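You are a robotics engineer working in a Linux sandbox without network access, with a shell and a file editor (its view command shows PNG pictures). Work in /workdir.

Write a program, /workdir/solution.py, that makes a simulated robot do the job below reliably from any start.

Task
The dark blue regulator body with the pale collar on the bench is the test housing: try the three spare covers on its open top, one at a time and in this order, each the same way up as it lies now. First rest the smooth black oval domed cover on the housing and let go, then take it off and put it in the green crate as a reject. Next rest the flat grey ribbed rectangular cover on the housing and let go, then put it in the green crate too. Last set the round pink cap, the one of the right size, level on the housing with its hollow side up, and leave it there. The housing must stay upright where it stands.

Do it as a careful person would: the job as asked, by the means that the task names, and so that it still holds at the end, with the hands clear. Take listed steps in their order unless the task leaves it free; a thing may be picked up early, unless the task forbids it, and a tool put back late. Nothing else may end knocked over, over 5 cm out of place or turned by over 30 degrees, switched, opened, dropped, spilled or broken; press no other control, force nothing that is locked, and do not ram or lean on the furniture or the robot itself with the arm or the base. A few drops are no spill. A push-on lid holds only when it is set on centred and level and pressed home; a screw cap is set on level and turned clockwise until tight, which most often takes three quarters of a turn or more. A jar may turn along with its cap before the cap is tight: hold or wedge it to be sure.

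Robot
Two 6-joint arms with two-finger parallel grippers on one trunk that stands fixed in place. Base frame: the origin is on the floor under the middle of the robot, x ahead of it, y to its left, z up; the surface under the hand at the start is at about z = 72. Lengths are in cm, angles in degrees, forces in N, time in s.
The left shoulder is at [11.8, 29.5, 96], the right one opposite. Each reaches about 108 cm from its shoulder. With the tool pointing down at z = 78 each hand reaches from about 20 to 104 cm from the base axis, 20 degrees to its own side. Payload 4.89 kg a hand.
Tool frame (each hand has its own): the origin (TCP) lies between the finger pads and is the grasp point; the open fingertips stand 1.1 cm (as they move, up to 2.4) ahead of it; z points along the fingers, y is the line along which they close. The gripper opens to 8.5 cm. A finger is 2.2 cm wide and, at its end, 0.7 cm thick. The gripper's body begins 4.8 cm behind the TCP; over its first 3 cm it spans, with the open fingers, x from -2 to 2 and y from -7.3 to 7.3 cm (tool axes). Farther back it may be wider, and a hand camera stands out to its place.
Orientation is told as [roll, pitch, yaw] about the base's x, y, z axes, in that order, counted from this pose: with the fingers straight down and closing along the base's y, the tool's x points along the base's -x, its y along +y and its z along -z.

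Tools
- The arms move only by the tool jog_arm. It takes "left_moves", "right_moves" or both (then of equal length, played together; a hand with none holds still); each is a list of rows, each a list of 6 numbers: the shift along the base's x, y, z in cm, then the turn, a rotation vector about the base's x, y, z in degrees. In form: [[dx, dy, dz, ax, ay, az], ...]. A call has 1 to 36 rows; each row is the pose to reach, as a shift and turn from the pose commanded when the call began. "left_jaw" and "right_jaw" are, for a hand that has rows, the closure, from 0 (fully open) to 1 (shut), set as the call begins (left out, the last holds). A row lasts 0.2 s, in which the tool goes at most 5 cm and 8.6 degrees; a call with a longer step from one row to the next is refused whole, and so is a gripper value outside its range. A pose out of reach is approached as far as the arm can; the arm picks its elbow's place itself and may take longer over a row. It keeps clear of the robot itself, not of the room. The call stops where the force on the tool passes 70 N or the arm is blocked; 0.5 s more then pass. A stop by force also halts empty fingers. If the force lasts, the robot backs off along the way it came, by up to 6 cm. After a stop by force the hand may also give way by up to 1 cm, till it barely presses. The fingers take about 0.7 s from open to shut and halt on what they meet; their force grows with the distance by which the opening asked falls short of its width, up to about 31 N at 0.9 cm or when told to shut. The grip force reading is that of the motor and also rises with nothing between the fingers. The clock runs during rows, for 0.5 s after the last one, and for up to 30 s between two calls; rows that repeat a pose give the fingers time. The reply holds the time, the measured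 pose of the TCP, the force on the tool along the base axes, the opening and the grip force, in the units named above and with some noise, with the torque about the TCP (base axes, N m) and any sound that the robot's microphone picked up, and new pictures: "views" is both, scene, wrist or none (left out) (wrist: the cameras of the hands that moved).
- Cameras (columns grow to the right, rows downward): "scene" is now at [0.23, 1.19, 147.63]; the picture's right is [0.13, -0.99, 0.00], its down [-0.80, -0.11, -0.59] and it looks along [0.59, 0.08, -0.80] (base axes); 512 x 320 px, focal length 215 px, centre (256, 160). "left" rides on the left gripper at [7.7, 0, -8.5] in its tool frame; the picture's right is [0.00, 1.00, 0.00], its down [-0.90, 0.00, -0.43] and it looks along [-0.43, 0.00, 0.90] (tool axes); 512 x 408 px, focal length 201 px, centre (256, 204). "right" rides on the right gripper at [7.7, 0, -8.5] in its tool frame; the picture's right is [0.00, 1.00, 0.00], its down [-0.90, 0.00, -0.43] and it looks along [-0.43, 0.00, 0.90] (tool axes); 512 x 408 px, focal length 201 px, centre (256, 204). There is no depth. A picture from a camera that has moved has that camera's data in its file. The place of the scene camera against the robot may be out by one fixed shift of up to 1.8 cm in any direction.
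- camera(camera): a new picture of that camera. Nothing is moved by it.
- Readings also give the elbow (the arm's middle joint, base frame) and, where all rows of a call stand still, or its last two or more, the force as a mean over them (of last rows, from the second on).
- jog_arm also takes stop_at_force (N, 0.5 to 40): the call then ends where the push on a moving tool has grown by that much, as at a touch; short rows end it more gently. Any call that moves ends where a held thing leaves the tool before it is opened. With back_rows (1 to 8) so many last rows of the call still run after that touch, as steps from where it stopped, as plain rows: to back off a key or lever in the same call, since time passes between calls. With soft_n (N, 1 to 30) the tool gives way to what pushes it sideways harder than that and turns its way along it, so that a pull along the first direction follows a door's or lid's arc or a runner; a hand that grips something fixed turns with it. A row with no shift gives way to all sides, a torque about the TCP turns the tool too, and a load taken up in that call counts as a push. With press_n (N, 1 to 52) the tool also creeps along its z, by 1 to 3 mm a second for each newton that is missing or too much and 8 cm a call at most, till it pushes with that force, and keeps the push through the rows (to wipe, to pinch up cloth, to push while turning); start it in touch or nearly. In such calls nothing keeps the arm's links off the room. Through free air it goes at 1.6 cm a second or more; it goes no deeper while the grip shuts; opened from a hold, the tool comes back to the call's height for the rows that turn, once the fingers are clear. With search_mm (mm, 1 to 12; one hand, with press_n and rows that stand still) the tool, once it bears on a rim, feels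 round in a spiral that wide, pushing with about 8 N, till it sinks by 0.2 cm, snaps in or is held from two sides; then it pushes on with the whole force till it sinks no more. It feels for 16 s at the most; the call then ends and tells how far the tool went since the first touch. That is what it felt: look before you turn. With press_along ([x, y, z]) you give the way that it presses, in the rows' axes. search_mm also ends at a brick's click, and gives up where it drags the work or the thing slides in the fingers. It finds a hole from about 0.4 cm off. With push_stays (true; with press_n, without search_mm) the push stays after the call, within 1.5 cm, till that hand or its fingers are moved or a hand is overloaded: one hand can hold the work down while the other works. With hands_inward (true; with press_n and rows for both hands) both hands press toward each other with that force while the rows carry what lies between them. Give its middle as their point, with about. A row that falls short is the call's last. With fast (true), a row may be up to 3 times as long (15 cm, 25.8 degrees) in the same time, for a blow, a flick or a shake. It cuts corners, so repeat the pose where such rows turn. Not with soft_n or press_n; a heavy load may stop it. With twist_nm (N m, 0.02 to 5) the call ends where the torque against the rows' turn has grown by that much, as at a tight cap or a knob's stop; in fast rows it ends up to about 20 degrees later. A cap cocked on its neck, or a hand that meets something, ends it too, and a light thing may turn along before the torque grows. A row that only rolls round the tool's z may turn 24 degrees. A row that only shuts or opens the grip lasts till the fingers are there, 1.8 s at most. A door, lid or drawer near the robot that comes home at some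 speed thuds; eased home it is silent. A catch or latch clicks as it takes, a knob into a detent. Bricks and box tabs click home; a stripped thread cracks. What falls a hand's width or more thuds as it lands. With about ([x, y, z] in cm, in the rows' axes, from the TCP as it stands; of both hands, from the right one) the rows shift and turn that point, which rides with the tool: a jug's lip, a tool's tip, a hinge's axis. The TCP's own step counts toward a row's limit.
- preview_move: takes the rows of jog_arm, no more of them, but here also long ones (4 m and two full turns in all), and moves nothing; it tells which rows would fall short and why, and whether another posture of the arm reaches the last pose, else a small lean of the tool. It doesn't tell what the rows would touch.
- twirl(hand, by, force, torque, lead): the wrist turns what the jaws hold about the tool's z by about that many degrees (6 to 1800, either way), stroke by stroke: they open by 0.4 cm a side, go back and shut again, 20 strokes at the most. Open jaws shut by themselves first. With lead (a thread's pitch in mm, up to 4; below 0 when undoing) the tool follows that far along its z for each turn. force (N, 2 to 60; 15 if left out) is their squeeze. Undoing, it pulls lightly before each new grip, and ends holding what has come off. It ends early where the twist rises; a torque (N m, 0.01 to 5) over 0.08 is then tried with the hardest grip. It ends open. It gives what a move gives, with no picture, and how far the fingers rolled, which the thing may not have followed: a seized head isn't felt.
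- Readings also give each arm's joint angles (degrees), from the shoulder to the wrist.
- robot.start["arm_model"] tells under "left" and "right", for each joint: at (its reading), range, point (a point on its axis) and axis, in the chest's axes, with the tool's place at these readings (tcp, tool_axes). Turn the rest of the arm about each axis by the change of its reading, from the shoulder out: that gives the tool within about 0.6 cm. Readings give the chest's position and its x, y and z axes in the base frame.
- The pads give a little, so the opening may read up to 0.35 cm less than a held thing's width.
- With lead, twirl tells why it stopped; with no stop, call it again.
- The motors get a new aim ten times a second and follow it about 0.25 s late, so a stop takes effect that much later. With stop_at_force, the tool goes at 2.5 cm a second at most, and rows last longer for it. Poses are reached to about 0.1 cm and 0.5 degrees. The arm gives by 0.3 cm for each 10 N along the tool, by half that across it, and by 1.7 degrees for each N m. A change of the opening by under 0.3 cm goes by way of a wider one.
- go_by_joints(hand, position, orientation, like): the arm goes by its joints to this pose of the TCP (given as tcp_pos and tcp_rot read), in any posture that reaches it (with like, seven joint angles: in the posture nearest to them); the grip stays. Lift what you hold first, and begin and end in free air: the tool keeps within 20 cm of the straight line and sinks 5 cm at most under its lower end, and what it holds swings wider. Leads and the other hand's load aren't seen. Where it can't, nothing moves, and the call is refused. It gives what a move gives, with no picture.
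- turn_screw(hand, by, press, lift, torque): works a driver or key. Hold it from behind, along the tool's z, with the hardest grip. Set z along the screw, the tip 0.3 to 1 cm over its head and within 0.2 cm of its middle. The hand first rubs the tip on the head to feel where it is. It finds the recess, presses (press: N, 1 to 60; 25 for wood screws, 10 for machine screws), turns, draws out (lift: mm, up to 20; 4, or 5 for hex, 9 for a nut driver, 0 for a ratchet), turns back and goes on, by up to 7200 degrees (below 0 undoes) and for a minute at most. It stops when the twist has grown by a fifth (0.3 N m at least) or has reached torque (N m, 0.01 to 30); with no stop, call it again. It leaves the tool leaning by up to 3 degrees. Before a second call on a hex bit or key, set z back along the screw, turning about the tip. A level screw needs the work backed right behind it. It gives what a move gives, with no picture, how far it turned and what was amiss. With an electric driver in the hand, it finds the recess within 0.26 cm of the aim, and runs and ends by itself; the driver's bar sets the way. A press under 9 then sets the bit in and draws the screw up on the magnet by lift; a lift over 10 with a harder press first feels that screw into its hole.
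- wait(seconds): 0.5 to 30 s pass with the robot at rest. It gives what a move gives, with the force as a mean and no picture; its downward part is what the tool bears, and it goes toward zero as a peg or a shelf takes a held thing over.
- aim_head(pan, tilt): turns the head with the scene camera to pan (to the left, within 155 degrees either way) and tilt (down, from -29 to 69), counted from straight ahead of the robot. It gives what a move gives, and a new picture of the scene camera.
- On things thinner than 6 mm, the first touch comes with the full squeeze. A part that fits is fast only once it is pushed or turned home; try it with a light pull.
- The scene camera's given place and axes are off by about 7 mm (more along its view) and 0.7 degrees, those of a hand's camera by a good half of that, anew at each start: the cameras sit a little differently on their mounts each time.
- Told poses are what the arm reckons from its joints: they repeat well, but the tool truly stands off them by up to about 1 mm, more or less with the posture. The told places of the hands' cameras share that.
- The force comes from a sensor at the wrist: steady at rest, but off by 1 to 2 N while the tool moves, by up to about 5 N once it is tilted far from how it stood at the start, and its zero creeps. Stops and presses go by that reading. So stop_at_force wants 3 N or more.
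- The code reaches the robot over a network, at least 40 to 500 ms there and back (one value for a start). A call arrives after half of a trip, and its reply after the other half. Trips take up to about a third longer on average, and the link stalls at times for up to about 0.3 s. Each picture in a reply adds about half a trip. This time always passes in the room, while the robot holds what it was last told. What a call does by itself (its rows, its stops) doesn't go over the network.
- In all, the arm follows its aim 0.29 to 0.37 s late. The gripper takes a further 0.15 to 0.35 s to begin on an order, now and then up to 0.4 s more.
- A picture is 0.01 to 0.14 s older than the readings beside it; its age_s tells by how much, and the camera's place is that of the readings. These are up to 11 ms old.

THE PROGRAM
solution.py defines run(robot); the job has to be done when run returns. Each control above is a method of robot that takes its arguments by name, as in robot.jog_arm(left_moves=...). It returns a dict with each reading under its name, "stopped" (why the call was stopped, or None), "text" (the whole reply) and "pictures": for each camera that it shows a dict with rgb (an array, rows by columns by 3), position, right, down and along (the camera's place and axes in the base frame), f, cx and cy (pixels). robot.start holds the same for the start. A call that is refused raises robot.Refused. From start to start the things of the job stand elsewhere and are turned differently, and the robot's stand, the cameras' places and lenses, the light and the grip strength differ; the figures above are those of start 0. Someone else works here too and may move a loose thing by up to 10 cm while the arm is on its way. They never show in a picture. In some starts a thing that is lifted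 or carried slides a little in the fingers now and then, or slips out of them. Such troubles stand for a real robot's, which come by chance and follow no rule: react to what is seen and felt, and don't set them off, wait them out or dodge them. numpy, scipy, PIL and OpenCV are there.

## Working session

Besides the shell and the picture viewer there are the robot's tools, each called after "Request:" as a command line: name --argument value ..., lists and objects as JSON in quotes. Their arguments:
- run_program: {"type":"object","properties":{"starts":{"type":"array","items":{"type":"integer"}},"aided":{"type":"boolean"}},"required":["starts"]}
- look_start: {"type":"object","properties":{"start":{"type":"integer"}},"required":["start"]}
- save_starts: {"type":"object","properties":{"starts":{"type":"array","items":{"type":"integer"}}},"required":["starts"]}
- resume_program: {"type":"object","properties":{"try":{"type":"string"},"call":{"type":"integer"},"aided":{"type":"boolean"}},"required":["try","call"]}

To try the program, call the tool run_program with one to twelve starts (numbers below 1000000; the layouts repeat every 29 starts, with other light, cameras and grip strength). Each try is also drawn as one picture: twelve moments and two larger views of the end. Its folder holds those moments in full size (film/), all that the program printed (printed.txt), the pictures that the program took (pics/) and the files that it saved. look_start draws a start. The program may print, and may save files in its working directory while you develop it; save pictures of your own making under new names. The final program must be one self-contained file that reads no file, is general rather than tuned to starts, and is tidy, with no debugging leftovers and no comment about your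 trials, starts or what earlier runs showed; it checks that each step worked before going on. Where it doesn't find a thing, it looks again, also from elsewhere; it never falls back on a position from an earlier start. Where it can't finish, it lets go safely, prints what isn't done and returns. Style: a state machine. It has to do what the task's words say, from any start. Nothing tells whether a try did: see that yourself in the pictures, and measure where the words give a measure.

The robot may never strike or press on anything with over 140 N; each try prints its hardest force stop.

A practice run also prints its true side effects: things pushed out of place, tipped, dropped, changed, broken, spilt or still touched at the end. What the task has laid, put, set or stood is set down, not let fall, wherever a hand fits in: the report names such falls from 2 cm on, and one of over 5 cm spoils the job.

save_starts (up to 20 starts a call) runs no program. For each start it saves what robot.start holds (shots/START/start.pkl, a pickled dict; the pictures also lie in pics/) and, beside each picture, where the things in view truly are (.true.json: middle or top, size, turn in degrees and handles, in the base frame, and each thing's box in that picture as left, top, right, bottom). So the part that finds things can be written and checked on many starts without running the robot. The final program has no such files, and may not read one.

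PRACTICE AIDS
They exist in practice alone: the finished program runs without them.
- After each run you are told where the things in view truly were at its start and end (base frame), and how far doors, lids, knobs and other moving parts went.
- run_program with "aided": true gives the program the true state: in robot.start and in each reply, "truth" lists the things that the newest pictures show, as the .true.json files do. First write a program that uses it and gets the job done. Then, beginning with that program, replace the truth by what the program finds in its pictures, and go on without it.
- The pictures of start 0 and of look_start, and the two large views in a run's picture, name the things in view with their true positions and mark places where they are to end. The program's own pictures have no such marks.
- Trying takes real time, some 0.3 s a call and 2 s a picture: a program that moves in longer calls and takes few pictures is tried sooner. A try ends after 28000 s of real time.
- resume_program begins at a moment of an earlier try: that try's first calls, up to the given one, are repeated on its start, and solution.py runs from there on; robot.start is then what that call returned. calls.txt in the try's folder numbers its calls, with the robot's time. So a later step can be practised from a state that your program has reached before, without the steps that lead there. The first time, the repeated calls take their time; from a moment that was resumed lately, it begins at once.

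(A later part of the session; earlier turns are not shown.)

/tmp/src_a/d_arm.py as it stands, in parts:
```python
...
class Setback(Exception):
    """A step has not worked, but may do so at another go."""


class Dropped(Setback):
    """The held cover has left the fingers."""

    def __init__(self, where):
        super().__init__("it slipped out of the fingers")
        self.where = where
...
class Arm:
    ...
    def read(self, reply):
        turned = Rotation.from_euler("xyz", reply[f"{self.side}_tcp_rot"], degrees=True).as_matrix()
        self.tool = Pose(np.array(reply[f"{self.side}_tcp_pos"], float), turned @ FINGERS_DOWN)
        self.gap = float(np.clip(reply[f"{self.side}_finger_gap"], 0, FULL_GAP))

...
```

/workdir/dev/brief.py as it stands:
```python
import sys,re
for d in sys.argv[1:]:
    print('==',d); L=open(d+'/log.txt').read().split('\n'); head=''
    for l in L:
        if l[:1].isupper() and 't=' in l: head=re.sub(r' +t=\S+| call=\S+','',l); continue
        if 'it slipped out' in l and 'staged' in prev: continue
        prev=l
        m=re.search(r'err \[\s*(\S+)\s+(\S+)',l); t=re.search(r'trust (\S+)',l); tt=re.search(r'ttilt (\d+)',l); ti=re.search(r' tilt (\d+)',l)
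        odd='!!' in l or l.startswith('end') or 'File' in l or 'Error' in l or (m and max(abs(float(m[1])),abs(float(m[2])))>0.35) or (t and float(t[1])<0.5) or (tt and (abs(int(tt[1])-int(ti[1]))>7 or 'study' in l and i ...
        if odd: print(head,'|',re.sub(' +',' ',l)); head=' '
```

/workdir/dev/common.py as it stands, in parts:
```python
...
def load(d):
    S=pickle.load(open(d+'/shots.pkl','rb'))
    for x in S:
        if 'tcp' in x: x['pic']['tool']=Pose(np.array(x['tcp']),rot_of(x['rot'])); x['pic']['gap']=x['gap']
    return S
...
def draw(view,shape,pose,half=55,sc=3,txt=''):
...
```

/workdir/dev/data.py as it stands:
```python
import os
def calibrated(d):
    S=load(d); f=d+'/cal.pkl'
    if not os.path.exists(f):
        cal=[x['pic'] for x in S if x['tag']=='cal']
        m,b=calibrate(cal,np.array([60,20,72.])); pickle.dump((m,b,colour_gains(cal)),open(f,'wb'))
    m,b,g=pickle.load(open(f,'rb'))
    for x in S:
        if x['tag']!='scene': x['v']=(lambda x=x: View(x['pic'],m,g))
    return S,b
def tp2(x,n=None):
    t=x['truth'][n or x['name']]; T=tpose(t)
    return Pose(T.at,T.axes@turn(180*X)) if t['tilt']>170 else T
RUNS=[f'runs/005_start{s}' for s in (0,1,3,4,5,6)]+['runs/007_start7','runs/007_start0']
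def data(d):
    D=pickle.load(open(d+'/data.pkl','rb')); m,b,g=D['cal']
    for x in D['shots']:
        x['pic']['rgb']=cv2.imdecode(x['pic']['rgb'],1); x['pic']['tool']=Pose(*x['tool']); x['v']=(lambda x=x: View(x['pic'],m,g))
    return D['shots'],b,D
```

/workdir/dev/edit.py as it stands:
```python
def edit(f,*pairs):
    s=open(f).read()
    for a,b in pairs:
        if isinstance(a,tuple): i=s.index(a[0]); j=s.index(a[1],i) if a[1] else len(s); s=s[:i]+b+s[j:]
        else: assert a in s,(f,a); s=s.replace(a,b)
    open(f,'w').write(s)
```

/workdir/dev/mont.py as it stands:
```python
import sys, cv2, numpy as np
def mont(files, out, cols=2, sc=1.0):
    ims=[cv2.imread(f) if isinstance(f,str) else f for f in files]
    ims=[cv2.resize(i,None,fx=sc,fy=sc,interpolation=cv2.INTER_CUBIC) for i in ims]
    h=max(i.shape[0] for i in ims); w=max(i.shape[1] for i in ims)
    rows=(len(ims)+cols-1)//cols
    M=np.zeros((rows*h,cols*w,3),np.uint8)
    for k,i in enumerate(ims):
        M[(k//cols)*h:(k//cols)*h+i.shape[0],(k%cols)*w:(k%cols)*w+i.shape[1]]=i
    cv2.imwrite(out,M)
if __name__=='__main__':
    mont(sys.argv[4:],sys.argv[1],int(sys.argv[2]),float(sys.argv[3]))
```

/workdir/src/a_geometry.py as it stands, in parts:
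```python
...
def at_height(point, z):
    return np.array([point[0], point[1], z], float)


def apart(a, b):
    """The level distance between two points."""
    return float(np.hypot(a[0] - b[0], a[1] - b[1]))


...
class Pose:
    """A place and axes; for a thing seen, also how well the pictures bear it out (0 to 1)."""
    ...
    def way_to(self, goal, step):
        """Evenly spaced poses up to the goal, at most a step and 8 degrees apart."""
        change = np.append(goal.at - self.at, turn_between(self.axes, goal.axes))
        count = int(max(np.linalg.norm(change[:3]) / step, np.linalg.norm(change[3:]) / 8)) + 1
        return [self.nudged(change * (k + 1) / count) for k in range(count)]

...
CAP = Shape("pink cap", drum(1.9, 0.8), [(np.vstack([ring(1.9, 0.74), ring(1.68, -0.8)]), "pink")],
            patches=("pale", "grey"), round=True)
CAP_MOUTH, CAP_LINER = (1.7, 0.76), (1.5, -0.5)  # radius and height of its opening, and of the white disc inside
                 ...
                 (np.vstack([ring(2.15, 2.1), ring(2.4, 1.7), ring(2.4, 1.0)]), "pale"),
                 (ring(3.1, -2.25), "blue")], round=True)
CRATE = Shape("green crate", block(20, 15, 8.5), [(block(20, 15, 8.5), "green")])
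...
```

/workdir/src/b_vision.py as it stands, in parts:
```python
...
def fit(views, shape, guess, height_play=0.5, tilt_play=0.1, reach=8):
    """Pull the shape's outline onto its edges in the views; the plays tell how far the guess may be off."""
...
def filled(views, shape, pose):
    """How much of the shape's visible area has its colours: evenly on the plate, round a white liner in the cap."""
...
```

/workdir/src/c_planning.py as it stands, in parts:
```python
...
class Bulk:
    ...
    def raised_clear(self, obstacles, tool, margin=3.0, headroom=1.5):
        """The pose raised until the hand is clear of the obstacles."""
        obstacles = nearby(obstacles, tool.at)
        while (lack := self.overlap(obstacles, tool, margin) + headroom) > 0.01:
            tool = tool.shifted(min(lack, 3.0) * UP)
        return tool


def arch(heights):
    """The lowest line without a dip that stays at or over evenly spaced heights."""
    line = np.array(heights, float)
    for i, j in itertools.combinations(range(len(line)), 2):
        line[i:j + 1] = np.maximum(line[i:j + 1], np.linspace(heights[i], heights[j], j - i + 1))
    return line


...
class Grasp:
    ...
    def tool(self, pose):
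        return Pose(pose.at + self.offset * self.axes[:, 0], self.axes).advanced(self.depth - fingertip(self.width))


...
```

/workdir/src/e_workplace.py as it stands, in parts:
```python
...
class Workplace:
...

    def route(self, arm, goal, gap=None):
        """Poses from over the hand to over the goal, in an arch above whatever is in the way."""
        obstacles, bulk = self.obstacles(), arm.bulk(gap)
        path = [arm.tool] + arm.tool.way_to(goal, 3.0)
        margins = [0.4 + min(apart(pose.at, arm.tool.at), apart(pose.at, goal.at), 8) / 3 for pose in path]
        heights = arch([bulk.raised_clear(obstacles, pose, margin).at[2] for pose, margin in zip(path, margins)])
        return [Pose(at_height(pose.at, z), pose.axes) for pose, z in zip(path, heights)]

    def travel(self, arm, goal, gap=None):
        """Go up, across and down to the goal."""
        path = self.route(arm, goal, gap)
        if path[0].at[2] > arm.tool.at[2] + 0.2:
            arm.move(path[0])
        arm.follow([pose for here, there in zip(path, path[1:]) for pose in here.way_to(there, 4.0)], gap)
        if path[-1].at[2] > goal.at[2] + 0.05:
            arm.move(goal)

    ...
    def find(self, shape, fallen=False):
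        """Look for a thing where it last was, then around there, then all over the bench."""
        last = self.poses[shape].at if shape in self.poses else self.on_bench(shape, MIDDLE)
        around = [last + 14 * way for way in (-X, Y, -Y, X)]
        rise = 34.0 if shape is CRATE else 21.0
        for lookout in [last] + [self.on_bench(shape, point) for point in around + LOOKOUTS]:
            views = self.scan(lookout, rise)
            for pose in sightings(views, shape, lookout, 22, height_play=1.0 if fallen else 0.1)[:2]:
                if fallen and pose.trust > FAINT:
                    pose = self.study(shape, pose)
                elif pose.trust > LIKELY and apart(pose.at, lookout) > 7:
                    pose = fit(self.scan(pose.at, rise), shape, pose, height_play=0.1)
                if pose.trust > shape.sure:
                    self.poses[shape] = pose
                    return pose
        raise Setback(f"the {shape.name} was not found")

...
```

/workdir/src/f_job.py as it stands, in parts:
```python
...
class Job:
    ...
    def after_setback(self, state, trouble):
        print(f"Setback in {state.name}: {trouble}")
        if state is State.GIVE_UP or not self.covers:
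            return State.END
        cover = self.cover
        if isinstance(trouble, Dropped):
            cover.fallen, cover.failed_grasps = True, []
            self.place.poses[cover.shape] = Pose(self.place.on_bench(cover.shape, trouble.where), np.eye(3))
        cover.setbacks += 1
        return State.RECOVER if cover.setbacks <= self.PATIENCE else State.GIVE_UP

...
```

Request:
run_program --starts '[17,22,23,24,26]' --aided true

```text
start 17: the program ran to its end; ended at 786 s after 448 calls; force stops 0; side effects: none; picture: runs/019_start17/film.png
truly, at the start (base frame, cm): domed plastic cover middle [50.5, 9.1, 73.4], turned -59.0 degrees; regulator body middle [91.4, 17.2, 74.6], turned -100.0 degrees; crate plastic top [45.5, -24.1, 73.2], turned -90.0 degrees; ribbed plastic cover middle [66.0, 13.0, 72.6], turned -90.0 degrees; bottle cap middle [55.8, 23.0, 72.8], turned -90.0 degrees; green crate middle [45.5, -24.1, 80.5], turned -90.0 degrees
truly, at the end (base frame, cm): domed plastic cover middle [48.0, -16.9, 74.6], turned -90.0 degrees; regulator body middle [91.5, 17.2, 74.6], turned -100.0 degrees; crate plastic top [45.5, -24.1, 73.2], turned -90.0 degrees; ribbed plastic cover middle [48.5, -29.1, 73.4], turned -90.0 degrees; bottle cap middle [91.5, 17.1, 77.7], turned -23.0 degrees; trodden yellow sack middle [73.9, 27.7, 72.2], turned -90.0 degrees; plastic ring middle [77.4, 12.8, 72.8], turned -96.0 degrees; threaded plastic ring middle [84.0, 22.0, 74.1], turned -1.0 degrees; plastic cap middle [82.0, 27.5, 73.2], turned 146.0 degrees; cap nut middle [79.6, 3.7, 72.7], turned -79.0 degrees; threaded plastic ring middle [84.6, 29.2, 74.3], turned 2.0 degrees; club hammer middle [71.7, 2.0, 73.9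], turned -93.0 degrees; plastic collar middle [91.5, 17.2, 76.2], turned -100.0 degrees; valve spindle middle [92.7, 25.2, 73.2], turned -89.0 degrees; small pawl middle [86.5, 9.2, 72.2], turned 57.0 degrees; threaded plastic ring middle [88.8, 27.2, 73.0], turned -92.0 degrees
truly, parts that move: red regulator knob turns from 0 (shut) to 90 (open) degrees: -0 at the start, -0 to -0 on the way, -0 at the end; orange regulator knob turns from 0 (shut) to 90 (open) degrees: 0 at the start, 0 to 0 on the way, 0 at the end; pliers handle turns from 0 (shut) to 28 (open) degrees: 0 at the start, 0 to 0 on the way, 0 at the end
Setback in TRY_ON: it slipped out of the fingers
Setback in REJECT: it slipped out of the fingers
Setback in TRY_ON: it slipped out of the fingers
Setback in REJECT: it slipped out of the fingers
Setback in TRY_ON: it slipped out of the fingers
Setback in PICK: the pink cap was no longer where it had been seen
Done: both rejects were tried and are in the crate, and the pink cap is on the housing.

start 22: the program ran to its end; ended at 762 s after 469 calls; force stops 0; side effects: none; picture: runs/019_start22/film.png
truly, at the start (base frame, cm): domed plastic cover middle [44.7, 23.3, 73.4], turned -11.0 degrees; regulator body middle [86.4, 22.2, 74.6], turned -100.0 degrees; crate plastic top [40.5, -19.1, 73.2], turned -90.0 degrees; ribbed plastic cover middle [60.3, 20.4, 72.6], turned -85.0 degrees; bottle cap middle [51.8, 37.3, 72.8], turned 101.0 degrees; green crate middle [40.5, -19.1, 80.5], turned -90.0 degrees; broken plastic housing middle [69.9, -17.0, 73.4], turned 156.0 degrees; yellow sack end middle [71.7, -4.9, 72.2], turned -90.0 degrees; plastic chip middle [75.2, -13.8, 72.9], turned -87.0 degrees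; cold chisel middle [78.8, -6.6, 73.1], turned -99.0 degrees; club hammer middle [66.7, 7.0, 73.9], turned -93.0 degrees; grey sack end middle [75.3, -24.2, 72.2], turned -90.0 degrees
truly, at the end (base frame, cm): domed plastic cover middle [43.5, -13.6, 74.6], turned -164.0 degrees; regulator body middle [86.4, 22.2, 74.6], turned -99.0 degrees; crate plastic top [40.5, -19.1, 73.2], turned -90.0 degrees; ribbed plastic cover middle [43.3, -25.0, 73.4], turned 0.0 degrees; bottle cap middle [86.4, 22.1, 77.7], turned -131.0 degrees; plastic ring middle [72.4, 17.8, 72.8], turned -96.0 degrees; trodden yellow sack middle [68.9, 32.7, 72.2], turned -90.0 degrees; club hammer middle [66.7, 7.0, 73.9], turned -93.0 degrees; threaded plastic ring middle [79.2, 27.0, 74.1], turned 2.0 degrees; plastic collar middle [86.4, 22.2, 76.2], turned -99.0 degrees; plastic cap middle [77.0, 32.5, 73.2], turned 146.0 degrees; small pawl middle [81.5, 14.2, 72.2], turned 57.0 degrees; zinc shard middle [81.0, 7.7, 73.0], turned -87.0 degrees; threaded plastic ring middle [79.6, 34.2, 74.3], turned 2.0 degrees; hex nut middle [84.6, 18.5, 72.3], turned -62.0 degrees; valve spindle middle [87.7, 30.2, 73.2], turned -89.0 degrees
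truly, parts that move: orange regulator knob turns from 0 (shut) to 90 (open) degrees: 0 at the start, 0 to 0 on the way, 0 at the end; red regulator knob turns from 0 (shut) to 90 (open) degrees: -0 at the start, -0 to -0 on the way, -0 at the end; pliers handle turns from 0 (shut) to 28 (open) degrees: 0 at the start, 0 to 0 on the way, 0 at the end
Setback in TRY_ON: it slipped out of the fingers
Setback in REJECT: it slipped out of the fingers
Setback in REJECT: it slipped out of the fingers
Setback in REJECT: it slipped out of the fingers
Setback in TRY_ON: it slipped out of the fingers
Setback in REJECT: it slipped out of the fingers
Setback in TRY_ON: it slipped out of the fingers
Setback in TRY_ON: it slipped out of the fingers
Done: both rejects were tried and are in the crate, and the pink cap is on the housing.

start 23: the program ran to its end; ended at 1971 s after 1610 calls; force stops 1, the hardest at 76 N; side effects: tray grey was dropped, not set down; ribbed plastic cover was let fall 13 cm into its place; picture: runs/019_start23/film.png
truly, at the start (base frame, cm): domed plastic cover middle [40.6, 6.6, 73.4], turned -170.0 degrees; regulator body middle [81.4, 17.2, 74.6], turned -100.0 degrees; crate plastic top [35.5, -24.1, 73.2], turned -90.0 degrees; ribbed plastic cover middle [57.9, 12.9, 72.6], turned -4.0 degrees; bottle cap middle [43.0, 35.8, 72.8], turned -77.0 degrees
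truly, at the end (base frame, cm): domed plastic cover middle [39.0, -17.5, 74.6], turned 119.0 degrees; regulator body middle [81.4, 17.2, 74.6], turned -100.0 degrees; crate plastic top [35.9, -23.4, 73.2], turned -91.0 degrees; ribbed plastic cover middle [44.1, -2.2, 75.2], turned -76.0 degrees; bottle cap middle [43.0, 35.8, 72.8], turned -77.0 degrees; open cream sack middle [45.7, 72.5, 81.6], turned -90.0 degrees
truly, parts that move: orange regulator knob turns from 0 (shut) to 90 (open) degrees: 0 at the start, 0 to 0 on the way, 0 at the end; red regulator knob turns from 0 (shut) to 90 (open) degrees: -0 at the start, -0 to -0 on the way, -0 at the end; pliers handle turns from 0 (shut) to 28 (open) degrees: 0 at the start, 0 to 0 on the way, 0 at the end; yellow regulator knob turns from 0 (shut) to 90 (open) degrees: 0 at the start, 0 to 0 on the way, 0 at the end
Setback in TRY_ON: it slipped out of the fingers
Setback in REJECT: it slipped out of the fingers
Setback in TRY_ON: it slipped out of the fingers
Setback in REJECT: it slipped out of the fingers
Setback in LOCATE: the grey ribbed cover was not found
Setback in LOCATE: the left hand was stopped on its way
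Setback in LOCATE: the grey ribbed cover was not found
Setback in LOCATE: the grey ribbed cover was not found
Setback in LOCATE: the grey ribbed cover was not found
Setback in LOCATE: the grey ribbed cover was not found
Setback in LOCATE: the grey ribbed cover was not found
Not done: the grey ribbed cover has not been put in the crate.
Not done: the pink cap has not been left on the housing.

start 24: the program ran to its end; ended at 532 s after 311 calls; force stops 0; side effects: none; picture: runs/019_start24/film.png
truly, at the start (base frame, cm): domed plastic cover middle [43.6, 19.2, 73.4], turned 147.0 degrees; regulator body middle [81.4, 22.2, 74.6], turned -100.0 degrees; crate plastic top [35.5, -19.1, 73.2], turned -90.0 degrees; ribbed plastic cover middle [56.5, 19.7, 72.6], turned -172.0 degrees; bottle cap middle [43.0, 37.6, 72.8], turned 34.0 degrees
truly, at the end (base frame, cm): domed plastic cover middle [37.8, -12.8, 74.6], turned 143.0 degrees; regulator body middle [81.4, 22.2, 74.6], turned -99.0 degrees; crate plastic top [35.5, -19.1, 73.2], turned -90.0 degrees; ribbed plastic cover middle [38.5, -25.0, 73.4], turned 180.0 degrees; bottle cap middle [81.5, 22.2, 77.7], turned 1.0 degrees; plastic ring middle [67.3, 17.8, 72.9], turned -97.0 degrees; club hammer middle [61.7, 7.0, 73.9], turned -93.0 degrees; threaded plastic ring middle [74.0, 27.1, 74.1], turned -3.0 degrees; plastic collar middle [81.4, 22.2, 76.2], turned -99.0 degrees; trodden yellow sack middle [63.9, 32.7, 72.2], turned -90.0 degrees; small pawl middle [76.5, 14.2, 72.2], turned 57.0 degrees; plastic cap middle [72.0, 32.5, 73.2], turned 146.0 degrees; zinc shard middle [76.0, 7.7, 73.0], turned -87.0 degrees; threaded plastic ring middle [74.6, 34.2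, 74.3], turned 3.0 degrees; hex nut middle [79.6, 18.5, 72.3], turned -62.0 degrees; valve spindle middle [82.7, 30.2, 73.2], turned -89.0 degrees
truly, parts that move: orange regulator knob turns from 0 (shut) to 90 (open) degrees: 0 at the start, 0 to 0 on the way, 0 at the end; red regulator knob turns from 0 (shut) to 90 (open) degrees: -0 at the start, -0 to -0 on the way, -0 at the end; pliers handle turns from 0 (shut) to 28 (open) degrees: 0 at the start, 0 to 0 on the way, 0 at the end
Setback in REJECT: it slipped out of the fingers
Setback in TRY_ON: it slipped out of the fingers
Setback in REJECT: it slipped out of the fingers
Setback in TRY_ON: it slipped out of the fingers
Done: both rejects were tried and are in the crate, and the pink cap is on the housing.

start 26: the program ran to its end; ended at 565 s after 311 calls; force stops 0; side effects: white was pushed out of place; picture: runs/019_start26/film.png
truly, at the start (base frame, cm): domed plastic cover middle [47.6, 18.6, 73.4], turned -16.0 degrees; regulator body middle [86.4, 17.2, 74.6], turned -100.0 degrees; crate plastic top [40.5, -24.1, 73.2], turned -90.0 degrees; ribbed plastic cover middle [64.5, 14.2, 72.6], turned -73.0 degrees; bottle cap middle [45.7, 37.8, 72.8], turned 88.0 degrees; green crate middle [40.5, -24.1, 80.5], turned -90.0 degrees; broken plastic housing middle [69.9, -22.0, 73.4], turned 156.0 degrees; yellow sack end middle [71.7, -9.9, 72.2], turned -90.0 degrees; plastic chip middle [75.2, -18.7, 72.9], turned -86.0 degrees
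truly, at the end (base frame, cm): domed plastic cover middle [42.5, -18.6, 74.6], turned -136.0 degrees; regulator body middle [86.4, 17.2, 74.6], turned -100.0 degrees; crate plastic top [40.5, -24.1, 73.2], turned -90.0 degrees; ribbed plastic cover middle [43.2, -29.9, 73.4], turned 179.0 degrees; bottle cap middle [86.4, 17.1, 77.7], turned -26.0 degrees; trodden yellow sack middle [68.9, 27.7, 72.2], turned -90.0 degrees; plastic ring middle [72.4, 12.8, 72.8], turned -96.0 degrees; plastic cap middle [76.9, 27.7, 73.2], turned 146.0 degrees; threaded plastic ring middle [79.2, 24.5, 73.3], turned -78.0 degrees; threaded plastic ring middle [79.6, 29.2, 74.3], turned 0.0 degrees; plastic collar middle [86.4, 17.2, 76.2], turned -100.0 degrees; club hammer middle [66.7, 2.0, 73.9], turned -93.0 degrees; valve spindle middle [87.7, 25.2, 73.2], turned -89.0 degrees; small pawl middle [81.5, 9.3, 72.2], turned 57.0 degrees; threaded plastic ring middle [83.8, 27.3, 73.0], turned -92.0 degrees; hex nut middle [84.6, 13.6, 72.3], turned -62.0 degrees
truly, parts that move: orange regulator knob turns from 0 (shut) to 90 (open) degrees: 0 at the start, 0 to 0 on the way, 0 at the end; red regulator knob turns from 0 (shut) to 90 (open) degrees: -0 at the start, -0 to -0 on the way, -0 at the end; pliers handle turns from 0 (shut) to 28 (open) degrees: 0 at the start, 0 to 0 on the way, 0 at the end
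Setback in TRY_ON: it slipped out of the fingers
Setback in REJECT: it slipped out of the fingers
Setback in REJECT: it slipped out of the fingers
Setback in TRY_ON: it slipped out of the fingers
Done: both rejects were tried and are in the crate, and the pink cap is on the housing.
```

```bash
cd /workdir && python dev/brief.py runs/019_* | cut -c1-200
```

```text
== runs/019_start17
SURVEY black shot=0 |  green c [ 45.5 -23.05 80.46] tilt 0 trust 0.57 err [ 0. 1.05 -0.04] ttilt 0
  |  pink ca [55.77 23. 72.88] tilt 0 trust 0.49 err [-0.03 -0. 0.08] ttilt 0
TRY_ON black shot=22 |  !! staged slip ('try_on', 'blac') [85.42 16.07 80.09]
REJECT black shot=34 |  !! staged slip ('reject', 'blac') [48.48 -3.59 93.43]
TRY_ON grey shot=47 |  !! staged slip ('try_on', 'grey') [86. 15.89 80.66]
REJECT grey shot=59 |  !! staged slip ('reject', 'grey') [48.41 -2.89 93.56]
TRY_ON pink shot=72 |  !! staged slip ('try_on', 'pink') [88.76 17.64 80.92]
LOCATE pink shot=72 |  study from [84.9 18.74 71.86] 0.2 -> pink ca [84.9 18.73 73.12] tilt 180 trust 0.49 err [ 0. 0.03 -0.08] ttilt 180
  |  study from [85.03 18.68 72.46] 0.23 -> pink ca [84.91 18.75 73.12] tilt 180 trust 0.49 err [ 0.01 0.05 -0.08] ttilt 180
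  |  study from [85.6 17.74 71.35] 0.2 -> pink ca [84.9 18.73 73.13] tilt 180 trust 0.58 err [-0. 0.03 -0.07] ttilt 180
TURN_OVER pink shot=89 |  held pink ca [85.4 18.3 75.09] tilt 180 trust 0.41 err [ 0.4 -0.4 -0.61] ttilt 180 slid [-0.23 0.04 0. ]
  |  grip w 3.8 gap 3.77 yaw 56 lean 90 rel [ 0.01 -0.36 1.9 ]
PICK pink shot=95 |  !! the pink cap was no longer where it had been seen
NEXT pink shot=107 | end t 785.8 cpu 78
== runs/019_start22
TRY_ON black shot=22 |  !! staged slip ('try_on', 'blac') [86.49 22.29 80.29]
REJECT black shot=34 |  !! staged slip ('reject', 'blac') [43.47 0.43 93.41]
REJECT black shot=41 |  stop e tool; the commande [43.6, -13.05, 97.71] [0.3, -0.7, 0.2] 0.52
  |  !! it slipped out of the fingers
REJECT black shot=48 |  stop e tool; the commande [43.5, -13.11, 97.48] [0.3, -0.4, -0.8] 0.0
  |  !! it slipped out of the fingers
TRY_ON grey shot=61 |  stop e tool; the commande [68.27, 20.93, 78.12] [0.1, -1.3, 0.6] 1.39
  |  !! it slipped out of the fingers
REJECT grey shot=73 |  stop e tool; the commande [43.45, -2.24, 93.47] [0.1, -0.9, 0.0] 2.0
  |  !! it slipped out of the fingers
LOCATE grey shot=73 |  study from [43.53 -8.06 74.59] 0.76 -> grey ri [43.61 -7.9 74.74] tilt 160 trust 0.83 err [0.11 0. 0.14] ttilt 159
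REJECT grey shot=80 |  grey ri [ 43.33 -24.86 73.43] tilt 0 trust 0.85 err [0.03 0.14 0.03] ttilt 180
TRY_ON pink shot=86 |  !! staged slip ('try_on', 'pink') [75.84 26.94 80.31]
LOCATE pink shot=86 |  study from [53.24 9.5 72.79] 0.08 -> pink ca [52.36 9.5 73.85] tilt 83 trust 0.83 err [0.06 0.1 0.05] ttilt 83
PICK pink shot=93 |  grip w 3.8 gap 3.77 yaw -27 lean 33 rel [-0.02 0.03 2.36]
TRY_ON pink shot=102 |  stop e tool; the commande [73.39, 19.99, 79.83] [0.1, -1.1, 0.3] 0.0
  |  !! it slipped out of the fingers
NEXT pink shot=112 | end t 762.2 cpu 83
== runs/019_start23
TRY_ON black shot=22 |  !! staged slip ('try_on', 'blac') [73.07 15.01 79.67]
REJECT black shot=34 |  !! staged slip ('reject', 'blac') [38.38 -9.23 94.6 ]
TRY_ON grey shot=47 |  !! staged slip ('try_on', 'grey') [72.9 15.56 79.74]
REJECT grey shot=59 |  !! staged slip ('reject', 'grey') [38.2 -4.18 93.17]
LOCATE grey shot=59 |  study from [38.76 -4.76 73.99] 0.41 -> grey ri [37.73 -3.59 88.2 ] tilt 119 trust 0.36 err [-0.67 0.61 -1. ] ttilt 0
  |  study from [38.89 4.45 72.9 ] 0.13 -> grey ri [39.65 4.89 74.71] tilt 180 trust 0.00 err [ 1.25 9.09 -14.49] ttilt 0
  |  study from [ 11.93 -27.69 72.78] 0.59 -> grey ri [ 11.93 -27.69 72.71] tilt 180 trust 0.00 err [-26.47 -23.49 -16.49] ttilt 0
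  |  study from [11.98 17.4 72.77] 0.58 -> grey ri [13.47 17.53 77.87] tilt 99 trust 0.08 err [-24.93 21.73 -11.33] ttilt 0
  |  study from [ 44.71 -15.04 73.29] 0.15 -> grey ri [ 42.85 -16.85 73.32] tilt 180 trust 0.00 err [ 4.45 -12.65 -15.88] ttilt 0
  |  study from [ 39.55 -15.63 72.32] 0.12 -> grey ri [ 39.92 -17.23 74.37] tilt 180 trust 0.04 err [ 1.52 -13.03 -14.83] ttilt 0
  |  study from [44.61 7.08 73.36] 0.12 -> grey ri [46.7 6.12 72.77] tilt 180 trust 0.00 err [ 8.3 10.32 -16.43] ttilt 0
  |  study from [39.5 8.05 72.19] 0.12 -> grey ri [39.33 8.72 72.69] tilt 180 trust 0.00 err [ 0.93 12.92 -16.51] ttilt 0
  |  study from [ 77.08 -28.25 72.34] 0.34 -> grey ri [ 77.08 -28.25 72.71] tilt 180 trust 0.00 err [ 38.68 -24.05 -16.49] ttilt 0
  |  study from [78.18 43.22 73.12] 0.26 -> grey ri [76.78 42.64 76.96] tilt 43 trust 0.31 err [ 38.38 46.84 -12.24] ttilt 0
  |  study from [72.51 27.92 73.35] 0.23 -> grey ri [72.39 28.49 74.94] tilt 126 trust 0.34 err [ 33.99 32.69 -14.26] ttilt 0
  |  study from [62.04 56.78 73.05] 0.34 -> grey ri [64.08 56.54 74.63] tilt 127 trust 0.36 err [ 25.68 60.74 -14.57] ttilt 0
  |  study from [67.31 61.22 72.56] 0.31 -> grey ri [67.91 59.74 75.52] tilt 63 trust 0.44 err [ 29.51 63.94 -13.68] ttilt 0
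  |  study from [71.86 48.23 74.16] 0.27 -> grey ri [71.43 50.07 76.1 ] tilt 39 trust 0.41 err [ 33.03 54.27 -13.1 ] ttilt 0
  |  study from [88.77 37.29 72.36] 0.21 -> grey ri [89.09 39.44 74.36] tilt 57 trust 0.36 err [ 50.69 43.64 -14.84] ttilt 0
  |  study from [37.26 5.09 73.46] 0.24 -> grey ri [37.26 5.09 72.71] tilt 0 trust 0.00 err [ -1.14 9.29 -16.49] ttilt 0
  |  study from [33.32 6.44 72.62] 0.15 -> grey ri [32.25 6.87 72.28] tilt 180 trust 0.00 err [ -6.15 11.07 -16.92] ttilt 0
  |  study from [ 70.29 -24.26 72.43] 0.14 -> grey ri [ 71.24 -26.5 76.24] tilt 50 trust 0.14 err [ 32.84 -22.3 -12.96] ttilt 0
  |  study from [ 81.46 -19.74 73.79] 0.1 -> grey ri [ 81.06 -19.74 74.41] tilt 35 trust 0.13 err [ 42.66 -15.54 -14.79] ttilt 0
  |  !! the grey ribbed cover was not found
LOCATE grey shot=132 |  study from [38.81 -4.84 73.21] 0.42 -> grey ri [38.81 -4.84 72.71] tilt 180 trust 0.00 err [ 0.41 -0.64 -16.49] ttilt 0
  |  stop passed its limit at [56.28, -8.94, 88.54] [0.1, 0.1, -0.8] 8.6
  |  !! follow the left hand was stopped on its way goal [55.82 -7.96 84.52] at [56.28 -8.94 88.54] n 14 maxz 92.3677083265029 TEXT ['stops so far: 1, the hardest at 76 N', 'stopped in row 16 (left ha
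  |  !! the left hand was stopped on its way
LOCATE grey shot=137 |  study from [53.09 0.08 72.2 ] 0.31 -> grey ri [53.73 -1.12 73.28] tilt 180 trust 0.00 err [ 9.83 2.28 -15.92] ttilt 0
  |  study from [58.06 -3.96 72.49] 0.3 -> grey ri [57.44 -2.32 72.61] tilt 0 trust 0.00 err [ 13.54 1.08 -16.59] ttilt 0
  |  study from [ 11.9 -27.53 72.65] 0.59 -> grey ri [ 11.9 -27.53 72.71] tilt 180 trust 0.00 err [-32. -24.13 -16.49] ttilt 0
  |  study from [11.97 19.01 72.66] 0.55 -> grey ri [12.07 18.24 80.28] tilt 74 trust 0.09 err [-31.83 21.64 -8.92] ttilt 0
  |  study from [ 52.14 -13.83 72.95] 0.1 -> grey ri [ 52.14 -13.83 72.71] tilt 0 trust 0.00 err [ 8.24 -10.43 -16.49] ttilt 0
  |  study from [ 59.39 -14.11 72.33] 0.09 -> grey ri [ 59.22 -15.63 74.79] tilt 0 trust 0.00 err [ 15.32 -12.23 -14.41] ttilt 0
  |  study from [ 76.95 -28.13 72.47] 0.36 -> grey ri [ 76.95 -28.13 72.71] tilt 180 trust 0.00 err [ 33.55 -24.73 -16.49] ttilt 0
  |  study from [78.21 43.22 73.09] 0.28 -> grey ri [77.09 42.4 75.94] tilt 155 trust 0.25 err [ 33.69 45.8 -13.26] ttilt 0
  |  study from [72.65 28.09 73.23] 0.27 -> grey ri [72.41 28.49 75.01] tilt 126 trust 0.32 err [ 29.01 31.89 -14.19] ttilt 0
  |  study from [62.16 56.81 72.89] 0.35 -> grey ri [63.43 56.51 75.3 ] tilt 51 trust 0.35 err [ 20.03 59.91 -13.9 ] ttilt 0
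  |  study from [67.48 61.43 72.56] 0.3 -> grey ri [67.89 59.86 75.76] tilt 62 trust 0.38 err [ 24.49 63.26 -13.44] ttilt 0
  |  study from [72.82 27.99 73.92] 0.23 -> grey ri [72.45 28.51 74.99] tilt 129 trust 0.33 err [ 29.05 31.91 -14.21] ttilt 0
  |  study from [88.78 37.31 72.38] 0.22 -> grey ri [88.94 38.37 75.33] tilt 120 trust 0.30 err [ 45.54 41.77 -13.87] ttilt 0
  |  study from [42.92 7.57 72.86] 0.25 -> grey ri [42.17 6.26 71.96] tilt 180 trust 0.00 err [ -1.23 9.66 -17.24] ttilt 0
  |  study from [48.58 5.1 72.05] 0.25 -> grey ri [46.96 5.23 72.91] tilt 179 trust 0.00 err [ 3.56 8.63 -16.29] ttilt 0
  |  study from [ 70.11 -23.23 72.87] 0.18 -> grey ri [ 68.06 -23.43 78.06] tilt 0 trust 0.01 err [ 24.66 -20.03 -11.14] ttilt 0
  |  study from [ 81.73 -19.72 73.62] 0.13 -> grey ri [ 81.73 -19.72 72.71] tilt 180 trust 0.00 err [ 38.33 -16.32 -16.49] ttilt 0
  |  !! the grey ribbed cover was not found
LOCATE grey shot=201 |  study from [51.25 -0.77 72.58] 0.36 -> grey ri [44.55 -1.69 76.87] tilt 72 trust 0.06 err [ 1.15 1.71 -12.33] ttilt 0
  |  study from [56.8 -4.1 72.53] 0.3 -> grey ri [59.27 -4.59 74.73] tilt 180 trust 0.00 err [ 15.87 -1.19 -14.47] ttilt 0
  |  study from [ 11.96 -27.6 72.89] 0.58 -> grey ri [ 11.96 -27.6 72.71] tilt 180 trust 0.00 err [-31.44 -24.2 -16.49] ttilt 0
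  |  study from [12. 19.25 72.79] 0.55 -> grey ri [12.7 18.29 79.35] tilt 109 trust 0.10 err [-30.7 21.69 -9.85] ttilt 0
  |  study from [ 54.32 -13.72 72.52] 0.14 -> grey ri [ 54.77 -11.33 72.47] tilt 180 trust 0.00 err [ 12.17 -7.83 -16.73] ttilt 0
  |  study from [ 58.3 -14.76 72.67] 0.08 -> grey ri [ 56.89 -16.39 74.59] tilt 0 trust 0.00 err [ 14.29 -12.89 -14.61] ttilt 0
  |  study from [54.98 9.17 72.7 ] 0.14 -> grey ri [54.98 9.17 72.71] tilt 180 trust 0.00 err [ 12.38 12.67 -16.49] ttilt 0
  |  study from [ 76.99 -28.15 72.46] 0.36 -> grey ri [ 76.99 -28.15 72.71] tilt 180 trust 0.00 err [ 34.39 -24.65 -16.49] ttilt 0
  |  study from [ 69.96 -20.89 72.6 ] 0.1 -> grey ri [ 72.15 -21.4 72.74] tilt 0 trust 0.01 err [ 29.55 -17.9 -16.46] ttilt 0
  |  study from [72.96 28.35 73.32] 0.29 -> grey ri [73.48 28.27 73.68] tilt 0 trust 0.28 err [ 30.88 31.77 -15.52] ttilt 0
  |  study from [78.22 43.16 73.14] 0.24 -> grey ri [76.79 42.65 76.81] tilt 41 trust 0.29 err [ 34.19 46.15 -12.39] ttilt 0
  |  study from [62.05 56.76 73.02] 0.34 -> grey ri [62.82 56.03 74.59] tilt 128 trust 0.36 err [ 20.22 59.53 -14.61] ttilt 0
  |  study from [67.41 61.26 72.57] 0.27 -> grey ri [67. 59.18 76.09] tilt 59 trust 0.39 err [ 24.4 62.68 -13.11] ttilt 0
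  |  study from [88.03 47.06 73.5 ] 0.23 -> grey ri [85.19 46.62 77.62] tilt 97 trust 0.41 err [ 42.59 50.12 -11.58] ttilt 0
  |  study from [88.7 37.31 72.48] 0.21 -> grey ri [89.03 38.24 75.33] tilt 120 trust 0.34 err [ 46.43 41.74 -13.87] ttilt 0
  |  study from [46.69 4.67 72.07] 0.25 -> grey ri [46.79 5.24 71.93] tilt 180 trust 0.00 err [ 4.19 8.74 -17.27] ttilt 0
  |  study from [41.07 4.79 72.7 ] 0.23 -> grey ri [40.91 5.5 72.21] tilt 180 trust 0.00 err [ -1.69 9. -16.99] ttilt 0
  |  study from [ 70.29 -24.26 72.45] 0.16 -> grey ri [ 72.45 -26.51 75.02] tilt 54 trust 0.13 err [ 29.85 -23.01 -14.18] ttilt 0
  |  study from [ 81.54 -19.62 74.07] 0.13 -> grey ri [ 81.66 -19.9 74.72] tilt 180 trust 0.09 err [ 39.06 -16.4 -14.48] ttilt 0
  |  !! the grey ribbed cover was not found
LOCATE grey shot=274 |  study from [48.68 -1.14 73.71] 0.46 -> grey ri [47.01 -2.73 78.44] tilt 0 trust 0.03 err [ 4.41 0.77 -10.76] ttilt 0
  |  study from [55.43 -0.77 72.71] 0.39 -> grey ri [55.82 -1.04 71.95] tilt 0 trust 0.00 err [ 13.22 2.46 -17.25] ttilt 0
  |  study from [ 11.89 -27.69 72.64] 0.58 -> grey ri [ 11.89 -27.69 72.71] tilt 180 trust 0.00 err [-30.71 -24.19 -16.49] ttilt 0
  |  study from [11.94 17.83 72.63] 0.57 -> grey ri [13.82 17.97 78.55] tilt 119 trust 0.13 err [-28.78 21.47 -10.65] ttilt 0
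  |  study from [ 52.35 -13.76 72.62] 0.15 -> grey ri [ 52.45 -12.42 72.71] tilt 180 trust 0.00 err [ 10.25 -8.82 -16.49] ttilt 0
  |  study from [ 56.45 -14.83 72.7 ] 0.12 -> grey ri [ 55.96 -14.79 72.71] tilt 180 trust 0.00 err [ 13.76 -11.19 -16.49] ttilt 0
  |  study from [53.89 8.72 72.88] 0.13 -> grey ri [53.05 7.37 72.73] tilt 180 trust 0.00 err [ 10.85 10.97 -16.47] ttilt 0
  |  study from [ 77.04 -28.2 72.41] 0.37 -> grey ri [ 77.04 -28.2 72.71] tilt 180 trust 0.00 err [ 34.84 -24.6 -16.49] ttilt 0
  |  study from [ 69.96 -20.88 72.64] 0.09 -> grey ri [ 71.22 -22.48 73.16] tilt 0 trust 0.02 err [ 29.02 -18.88 -16.04] ttilt 0
  |  study from [73.52 28.84 73.34] 0.28 -> grey ri [73.5 28.23 73.57] tilt 180 trust 0.29 err [ 31.3 31.83 -15.63] ttilt 0
  |  study from [78.21 43.54 72.71] 0.25 -> grey ri [78.1 43.35 73.34] tilt 0 trust 0.22 err [ 35.9 46.95 -15.86] ttilt 0
  |  study from [61.98 56.76 73.09] 0.35 -> grey ri [62.77 56.01 74.67] tilt 129 trust 0.35 err [ 20.57 59.61 -14.53] ttilt 0
  |  study from [67.44 61.3 72.57] 0.3 -> grey ri [67.4 58.75 75.01] tilt 120 trust 0.38 err [ 25.2 62.35 -14.19] ttilt 0
  |  study from [88.72 37.32 72.46] 0.23 -> grey ri [87.83 38.95 76.2 ] tilt 116 trust 0.31 err [ 45.63 42.55 -13. ] ttilt 0
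  |  study from [72.03 27.29 72.43] 0.15 -> grey ri [72.86 28.27 74.24] tilt 33 trust 0.33 err [ 30.66 31.87 -14.96] ttilt 0
  |  study from [45.56 4.38 72.04] 0.25 -> grey ri [47.19 4.7 71.99] tilt 180 trust 0.00 err [ 5.09 8.4 -17.21] ttilt 0
  |  study from [40.52 4.95 71.68] 0.25 -> grey ri [41.15 -1.02 77.48] tilt 88 trust 0.08 err [-2.95 1.18 2.28] ttilt 90
  |  study from [ 70.07 -23.32 72.88] 0.2 -> grey ri [ 68.42 -23.34 77.6 ] tilt 180 trust 0.01 err [ 24.32 -21.14 2.4 ] ttilt 90
  |  study from [ 81.64 -19.67 73.85] 0.12 -> grey ri [ 81.55 -19.9 74.76] tilt 180 trust 0.08 err [ 37.45 -17.7 -0.44] ttilt 90
  |  !! the grey ribbed cover was not found
LOCATE grey shot=347 |  study from [ 11.93 -27.53 72.68] 0.57 -> grey ri [ 11.93 -27.53 72.71] tilt 180 trust 0.00 err [-32.17 -25.33 -2.49] ttilt 90
  |  study from [11.98 19.16 72.66] 0.56 -> grey ri [12.7 18.23 79.28] tilt 108 trust 0.11 err [-31.4 20.43 4.08] ttilt 90
  |  study from [ 76.84 -28.03 72.58] 0.37 -> grey ri [ 76.84 -28.03 72.71] tilt 180 trust 0.00 err [ 32.74 -25.83 -2.49] ttilt 90
  |  study from [ 69.95 -20.83 72.72] 0.1 -> grey ri [ 69.57 -21.86 74.96] tilt 180 trust 0.02 err [ 25.47 -19.66 -0.24] ttilt 90
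  |  study from [78.21 43.4 72.91] 0.27 -> grey ri [76.8 42.66 76.99] tilt 44 trust 0.27 err [32.7 44.86 1.79] ttilt 90
  |  study from [72.48 27.95 73.18] 0.24 -> grey ri [72.41 28.51 74.99] tilt 127 trust 0.32 err [28.31 30.71 -0.21] ttilt 90
  |  study from [62.09 56.75 73.01] 0.33 -> grey ri [63.4 56.49 75.29] tilt 51 trust 0.36 err [19.3 58.69 0.09] ttilt 90
  |  study from [67.51 61.43 72.65] 0.3 -> grey ri [67.21 59.15 75.74] tilt 121 trust 0.41 err [23.11 61.35 0.54] ttilt 90
  |  study from [72.77 27.99 73.9 ] 0.23 -> grey ri [72.85 28.2 74.16] tilt 146 trust 0.32 err [28.75 30.4 -1.04] ttilt 90
  |  study from [88.67 37.31 72.45] 0.22 -> grey ri [88.99 38.29 75.33] tilt 120 trust 0.30 err [44.89 40.49 0.13] ttilt 90
  |  study from [ 70.1 -23.33 72.91] 0.17 -> grey ri [ 68.62 -23.29 77.38] tilt 180 trust 0.01 err [ 24.52 -21.09 2.18] ttilt 90
  |  study from [ 77.18 -30.25 70.74] 0.11 -> grey ri [ 77.18 -30.25 72.71] tilt 180 trust 0.00 err [ 33.08 -28.05 -2.49] ttilt 90
  |  !! the grey ribbed cover was not found
LOCATE grey shot=396 |  study from [ 11.9 -28.04 72.7 ] 0.55 -> grey ri [ 11.9 -28.04 72.71] tilt 180 trust 0.00 err [-32.2 -25.84 -2.49] ttilt 90
  |  study from [11.95 19.47 72.66] 0.53 -> grey ri [11.73 18.69 80.39] tilt 104 trust 0.07 err [-32.37 20.89 5.19] ttilt 90
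  |  study from [ 76.99 -28.18 72.45] 0.35 -> grey ri [ 76.99 -28.18 72.71] tilt 180 trust 0.00 err [ 32.89 -25.98 -2.49] ttilt 90
  |  study from [ 70.08 -20.88 72.63] 0.08 -> grey ri [ 71.2 -22.45 73.27] tilt 0 trust 0.02 err [ 27.1 -20.25 -1.93] ttilt 90
  |  study from [72.96 28.33 73.37] 0.29 -> grey ri [72.43 28.54 74.96] tilt 126 trust 0.30 err [28.33 30.74 -0.24] ttilt 90
  |  study from [78.22 43.36 72.89] 0.26 -> grey ri [76.72 42.6 77.1 ] tilt 44 trust 0.27 err [32.62 44.8 1.9 ] ttilt 90
  |  study from [61.86 56.69 73.25] 0.35 -> grey ri [62.75 56.03 74.73] tilt 129 trust 0.35 err [18.65 58.23 -0.47] ttilt 90
  |  study from [67.61 61.73 72.58] 0.3 -> grey ri [68.49 60.84 75.34] tilt 60 trust 0.32 err [24.39 63.04 0.14] ttilt 90
  |  study from [72.75 28.08 74.03] 0.23 -> grey ri [72.4 28.52 75.02] tilt 53 trust 0.32 err [28.3 30.72 -0.18] ttilt 90
  |  study from [88.6 37.31 72.56] 0.22 -> grey ri [88.96 38.28 75.37] tilt 120 trust 0.31 err [44.86 40.48 0.17] ttilt 90
  |  study from [ 70.46 -21.37 73.62] 0.24 -> grey ri [ 71.23 -22.48 73.18] tilt 0 trust 0.03 err [ 27.13 -20.28 -2.02] ttilt 90
  |  study from [ 77.05 -28.39 71.87] 0.13 -> grey ri [ 77.05 -28.39 72.71] tilt 180 trust 0.00 err [ 32.95 -26.19 -2.49] ttilt 90
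  |  !! the grey ribbed cover was not found
GIVE_UP grey shot=445 | end t 1970.6 cpu 435
== runs/019_start24
REJECT black shot=27 |  !! staged slip ('reject', 'blac') [38.42 -4.12 94.47]
PICK black shot=32 |  grip w 7.9 gap 7.88 yaw 78 lean 25 rel [ 0.06 -0.01 0.37]
TRY_ON grey shot=40 |  !! staged slip ('try_on', 'grey') [81.3 22.19 80.64]
REJECT grey shot=52 |  !! staged slip ('reject', 'grey') [38.35 -4.35 93.79]
REJECT grey shot=59 |  held grey ri [ 38.28 -25.22 97.52] tilt 15 trust 0.46 err [-0.02 -0.12 0.02] ttilt 12 slid [ 0.05 -0.09 -0. ]
TRY_ON pink shot=65 |  !! staged slip ('try_on', 'pink') [73.15 25.42 80.51]
NEXT pink shot=75 | end t 532.0 cpu 51
== runs/019_start26
TRY_ON black shot=22 |  !! staged slip ('try_on', 'blac') [78.02 17.43 79.73]
REJECT black shot=34 |  !! staged slip ('reject', 'blac') [43.32 -9.16 94.48]
PICK black shot=39 |  grip w 7.9 gap 7.88 yaw 87 lean 25 rel [0.04 0.01 0.27]
REJECT grey shot=52 |  !! staged slip ('reject', 'grey') [ 43.34 -11.98 94.22]
TRY_ON pink shot=65 |  !! staged slip ('try_on', 'pink') [83.83 18.37 80.81]
NEXT pink shot=75 | end t 564.7 cpu 50
```

```bash
cd /workdir && cat > dev/t28.py <<'E'
exec(open('dev/common.py').read())
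D=pickle.load(open('runs/019_start23/data.pkl','rb'))
for i in range(132,138): print(i,D['shots'][i]['tool'][0],D['shots'][i]['poses']['green crate'][0])
S,b,D=data('runs/019_start26'); ims=[]
for i in (16,22,28,29,66,71):
    v=S[i]['v'](); ims.append(draw(v,CAP,Pose(np.array([79,22,74.]),np.eye(3)),half=100,sc=1,txt='%d %s'%(i,S[i]['tag'])))
mont(ims,'dev/a.png',6,1)
E
python dev/t28.py
```

```text
132 [43.19 -6.66 93.18] [ 35.33 -24.21  80.52]
133 [43.15 -1.62 93.14] [ 35.33 -24.21  80.52]
134 [30.86 -9.85 91.61] [ 35.33 -24.21  80.52]
135 [30.8   0.13 91.62] [ 35.33 -24.21  80.52]
136 [20.75 -4.83 91.58] [ 35.33 -24.21  80.52]
137 [43.27 -6.72 93.11] [ 35.33 -24.21  80.52]
```

View /workdir/dev/a.png

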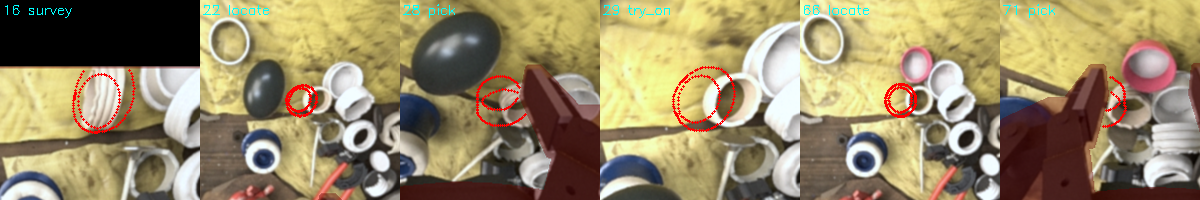

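```bash
cd /workdir && python - <<'E'
exec(open('dev/edit.py').read())
edit('src/e_workplace.py',
(('    def route(','    def travel('),'''    def route(self, arm, goal, gap=None):
        """Poses from over the hand to over the goal, in an arch that slopes gently off whatever is in the way."""
        obstacles, bulk, low = self.obstacles(), arm.bulk(gap), min(arm.tool.at[2], goal.at[2])
        path = [arm.tool] + arm.tool.way_to(goal, 3.0)
        heights = [pose.at[2] for pose in path]
        for pose in path:
            margin = 0.4 + min(apart(pose.at, arm.tool.at), apart(pose.at, goal.at), 8) / 3
            clear = bulk.raised_clear(obstacles, Pose(at_height(pose.at, low), pose.axes), margin).at
            heights = np.maximum(heights, [clear[2] - 0.4 * apart(clear, other.at) for other in path])
        return [Pose(at_height(pose.at, z), pose.axes) for pose, z in zip(path, arch(heights))]

'''),
('raise Setback(f"the {shape.name} was not found")','raise Missing(f"the {shape.name} was not found")'))
edit('src/d_arm.py',
('''    """A step has not worked, but may do so at another go."""
''','''    """A step has not worked, but may do so at another go."""
    weight = 1


class Missing(Setback):
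    """A search of the whole bench has not turned a thing up."""
    weight = 4
'''))
edit('src/f_job.py',('cover.setbacks += 1','cover.setbacks += getattr(trouble, "weight", 1)'))
edit('src/a_geometry.py',
('patches=("pale", "grey"), round=True)','patches=("pale", "grey"), round=True, sure=0.35)'),
('"blue")], round=True)','"blue")], round=True, sure=0.35)'))
edit('dev/brief.py',("        if odd: print(head,'|',re.sub(' +',' ',l)); head=' '","        n+=bool(odd)\n        if odd and (n<14 or l.startswith('end')): print(head,'|',re.sub(' +',' ',l)); head=' '"),("head=''\n","head=''; n=0; prev=''\n"))
E
cat > dev/t29.py <<'E'
exec(open('dev/common.py').read())
for r in sorted(glob.glob('runs/01[5689]_*')):
    l=[l for l in open(r+'/log.txt') if 'green c' in l][0]; print(l[l.index('trust')+6:l.index('ttilt')].replace('  ',' '),end='; ')
S,b,D=data('runs/019_start17'); ims=[]; print(D['cal'])
for i in (12,13):
    v=S[i]['v'](); ims.append(cv2.resize(draw(v,CRATE,Pose(*S[16]['poses']['green crate']),half=260,sc=1),(400,400),interpolation=cv2.INTER_AREA))
sub=[]
for i,h in ((4,25),(75,50),(89,50),(95,50)):
    v=S[i]['v'](); T=tp2(S[i],'bottle'); p=fit([v],CAP,T); sub.append(draw(v,CAP,p,half=h,sc=100//h,txt='%d %.2f f%.2f'%(i,p.trust,filled([v],CAP,p))))
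ims.append(np.vstack([np.hstack(sub[:2]),np.hstack(sub[2:])]))
mont(ims,'dev/a.png',3,1)
E
python dev/t29.py
```

```text
0.82 err [ 0.  -0.14 -0.09] ; 0.80 err [-0.08 0.1 -0.09] ; 0.82 err [-0.03 0.02 -0.11] ; 0.80 err [ 0.05 0.08 -0.13] ; 0.82 err [-0.09 0.01 -0.12] ; 0.79 err [ 0.14 -0.04 -0.03] ; 0.81 err [-0.11 0.03 -0.05] ; 0.83 err [-0.03 -0.12 -0.14] ; 0.81 err [-0.01 0.01 -0.02] ; 0.81 err [-0.02 0.01 -0.07] ; 0.83 err [-0.09 0.1 -0.02] ; 0.84 err [ 0.1  0.08 -0.05] ; 0.59 err [ 0.02 0.01 -0.05] ; 0.84 err [-0.  0.04 -0.19] ; 0.80 err [-0.03 -0.12 -0.15] ; 0.57 err [ 0.  1.05 -0.04] ; 0.81 err [ 0.01 0.06 -0.02] ; 0.82 err [-0.12 -0.08 0.02] ; 0.80 err [-0.08 0.01 -0.1 ] ; 0.80 err [-0.12 -0.04 -0.1 ] ; (array([-0.04, -0.26,  0.16, -0.1 ,  0.17,  0.1 ]), np.float64(71.9263342183965), array([1.  , 1.  , 1.04]))
```

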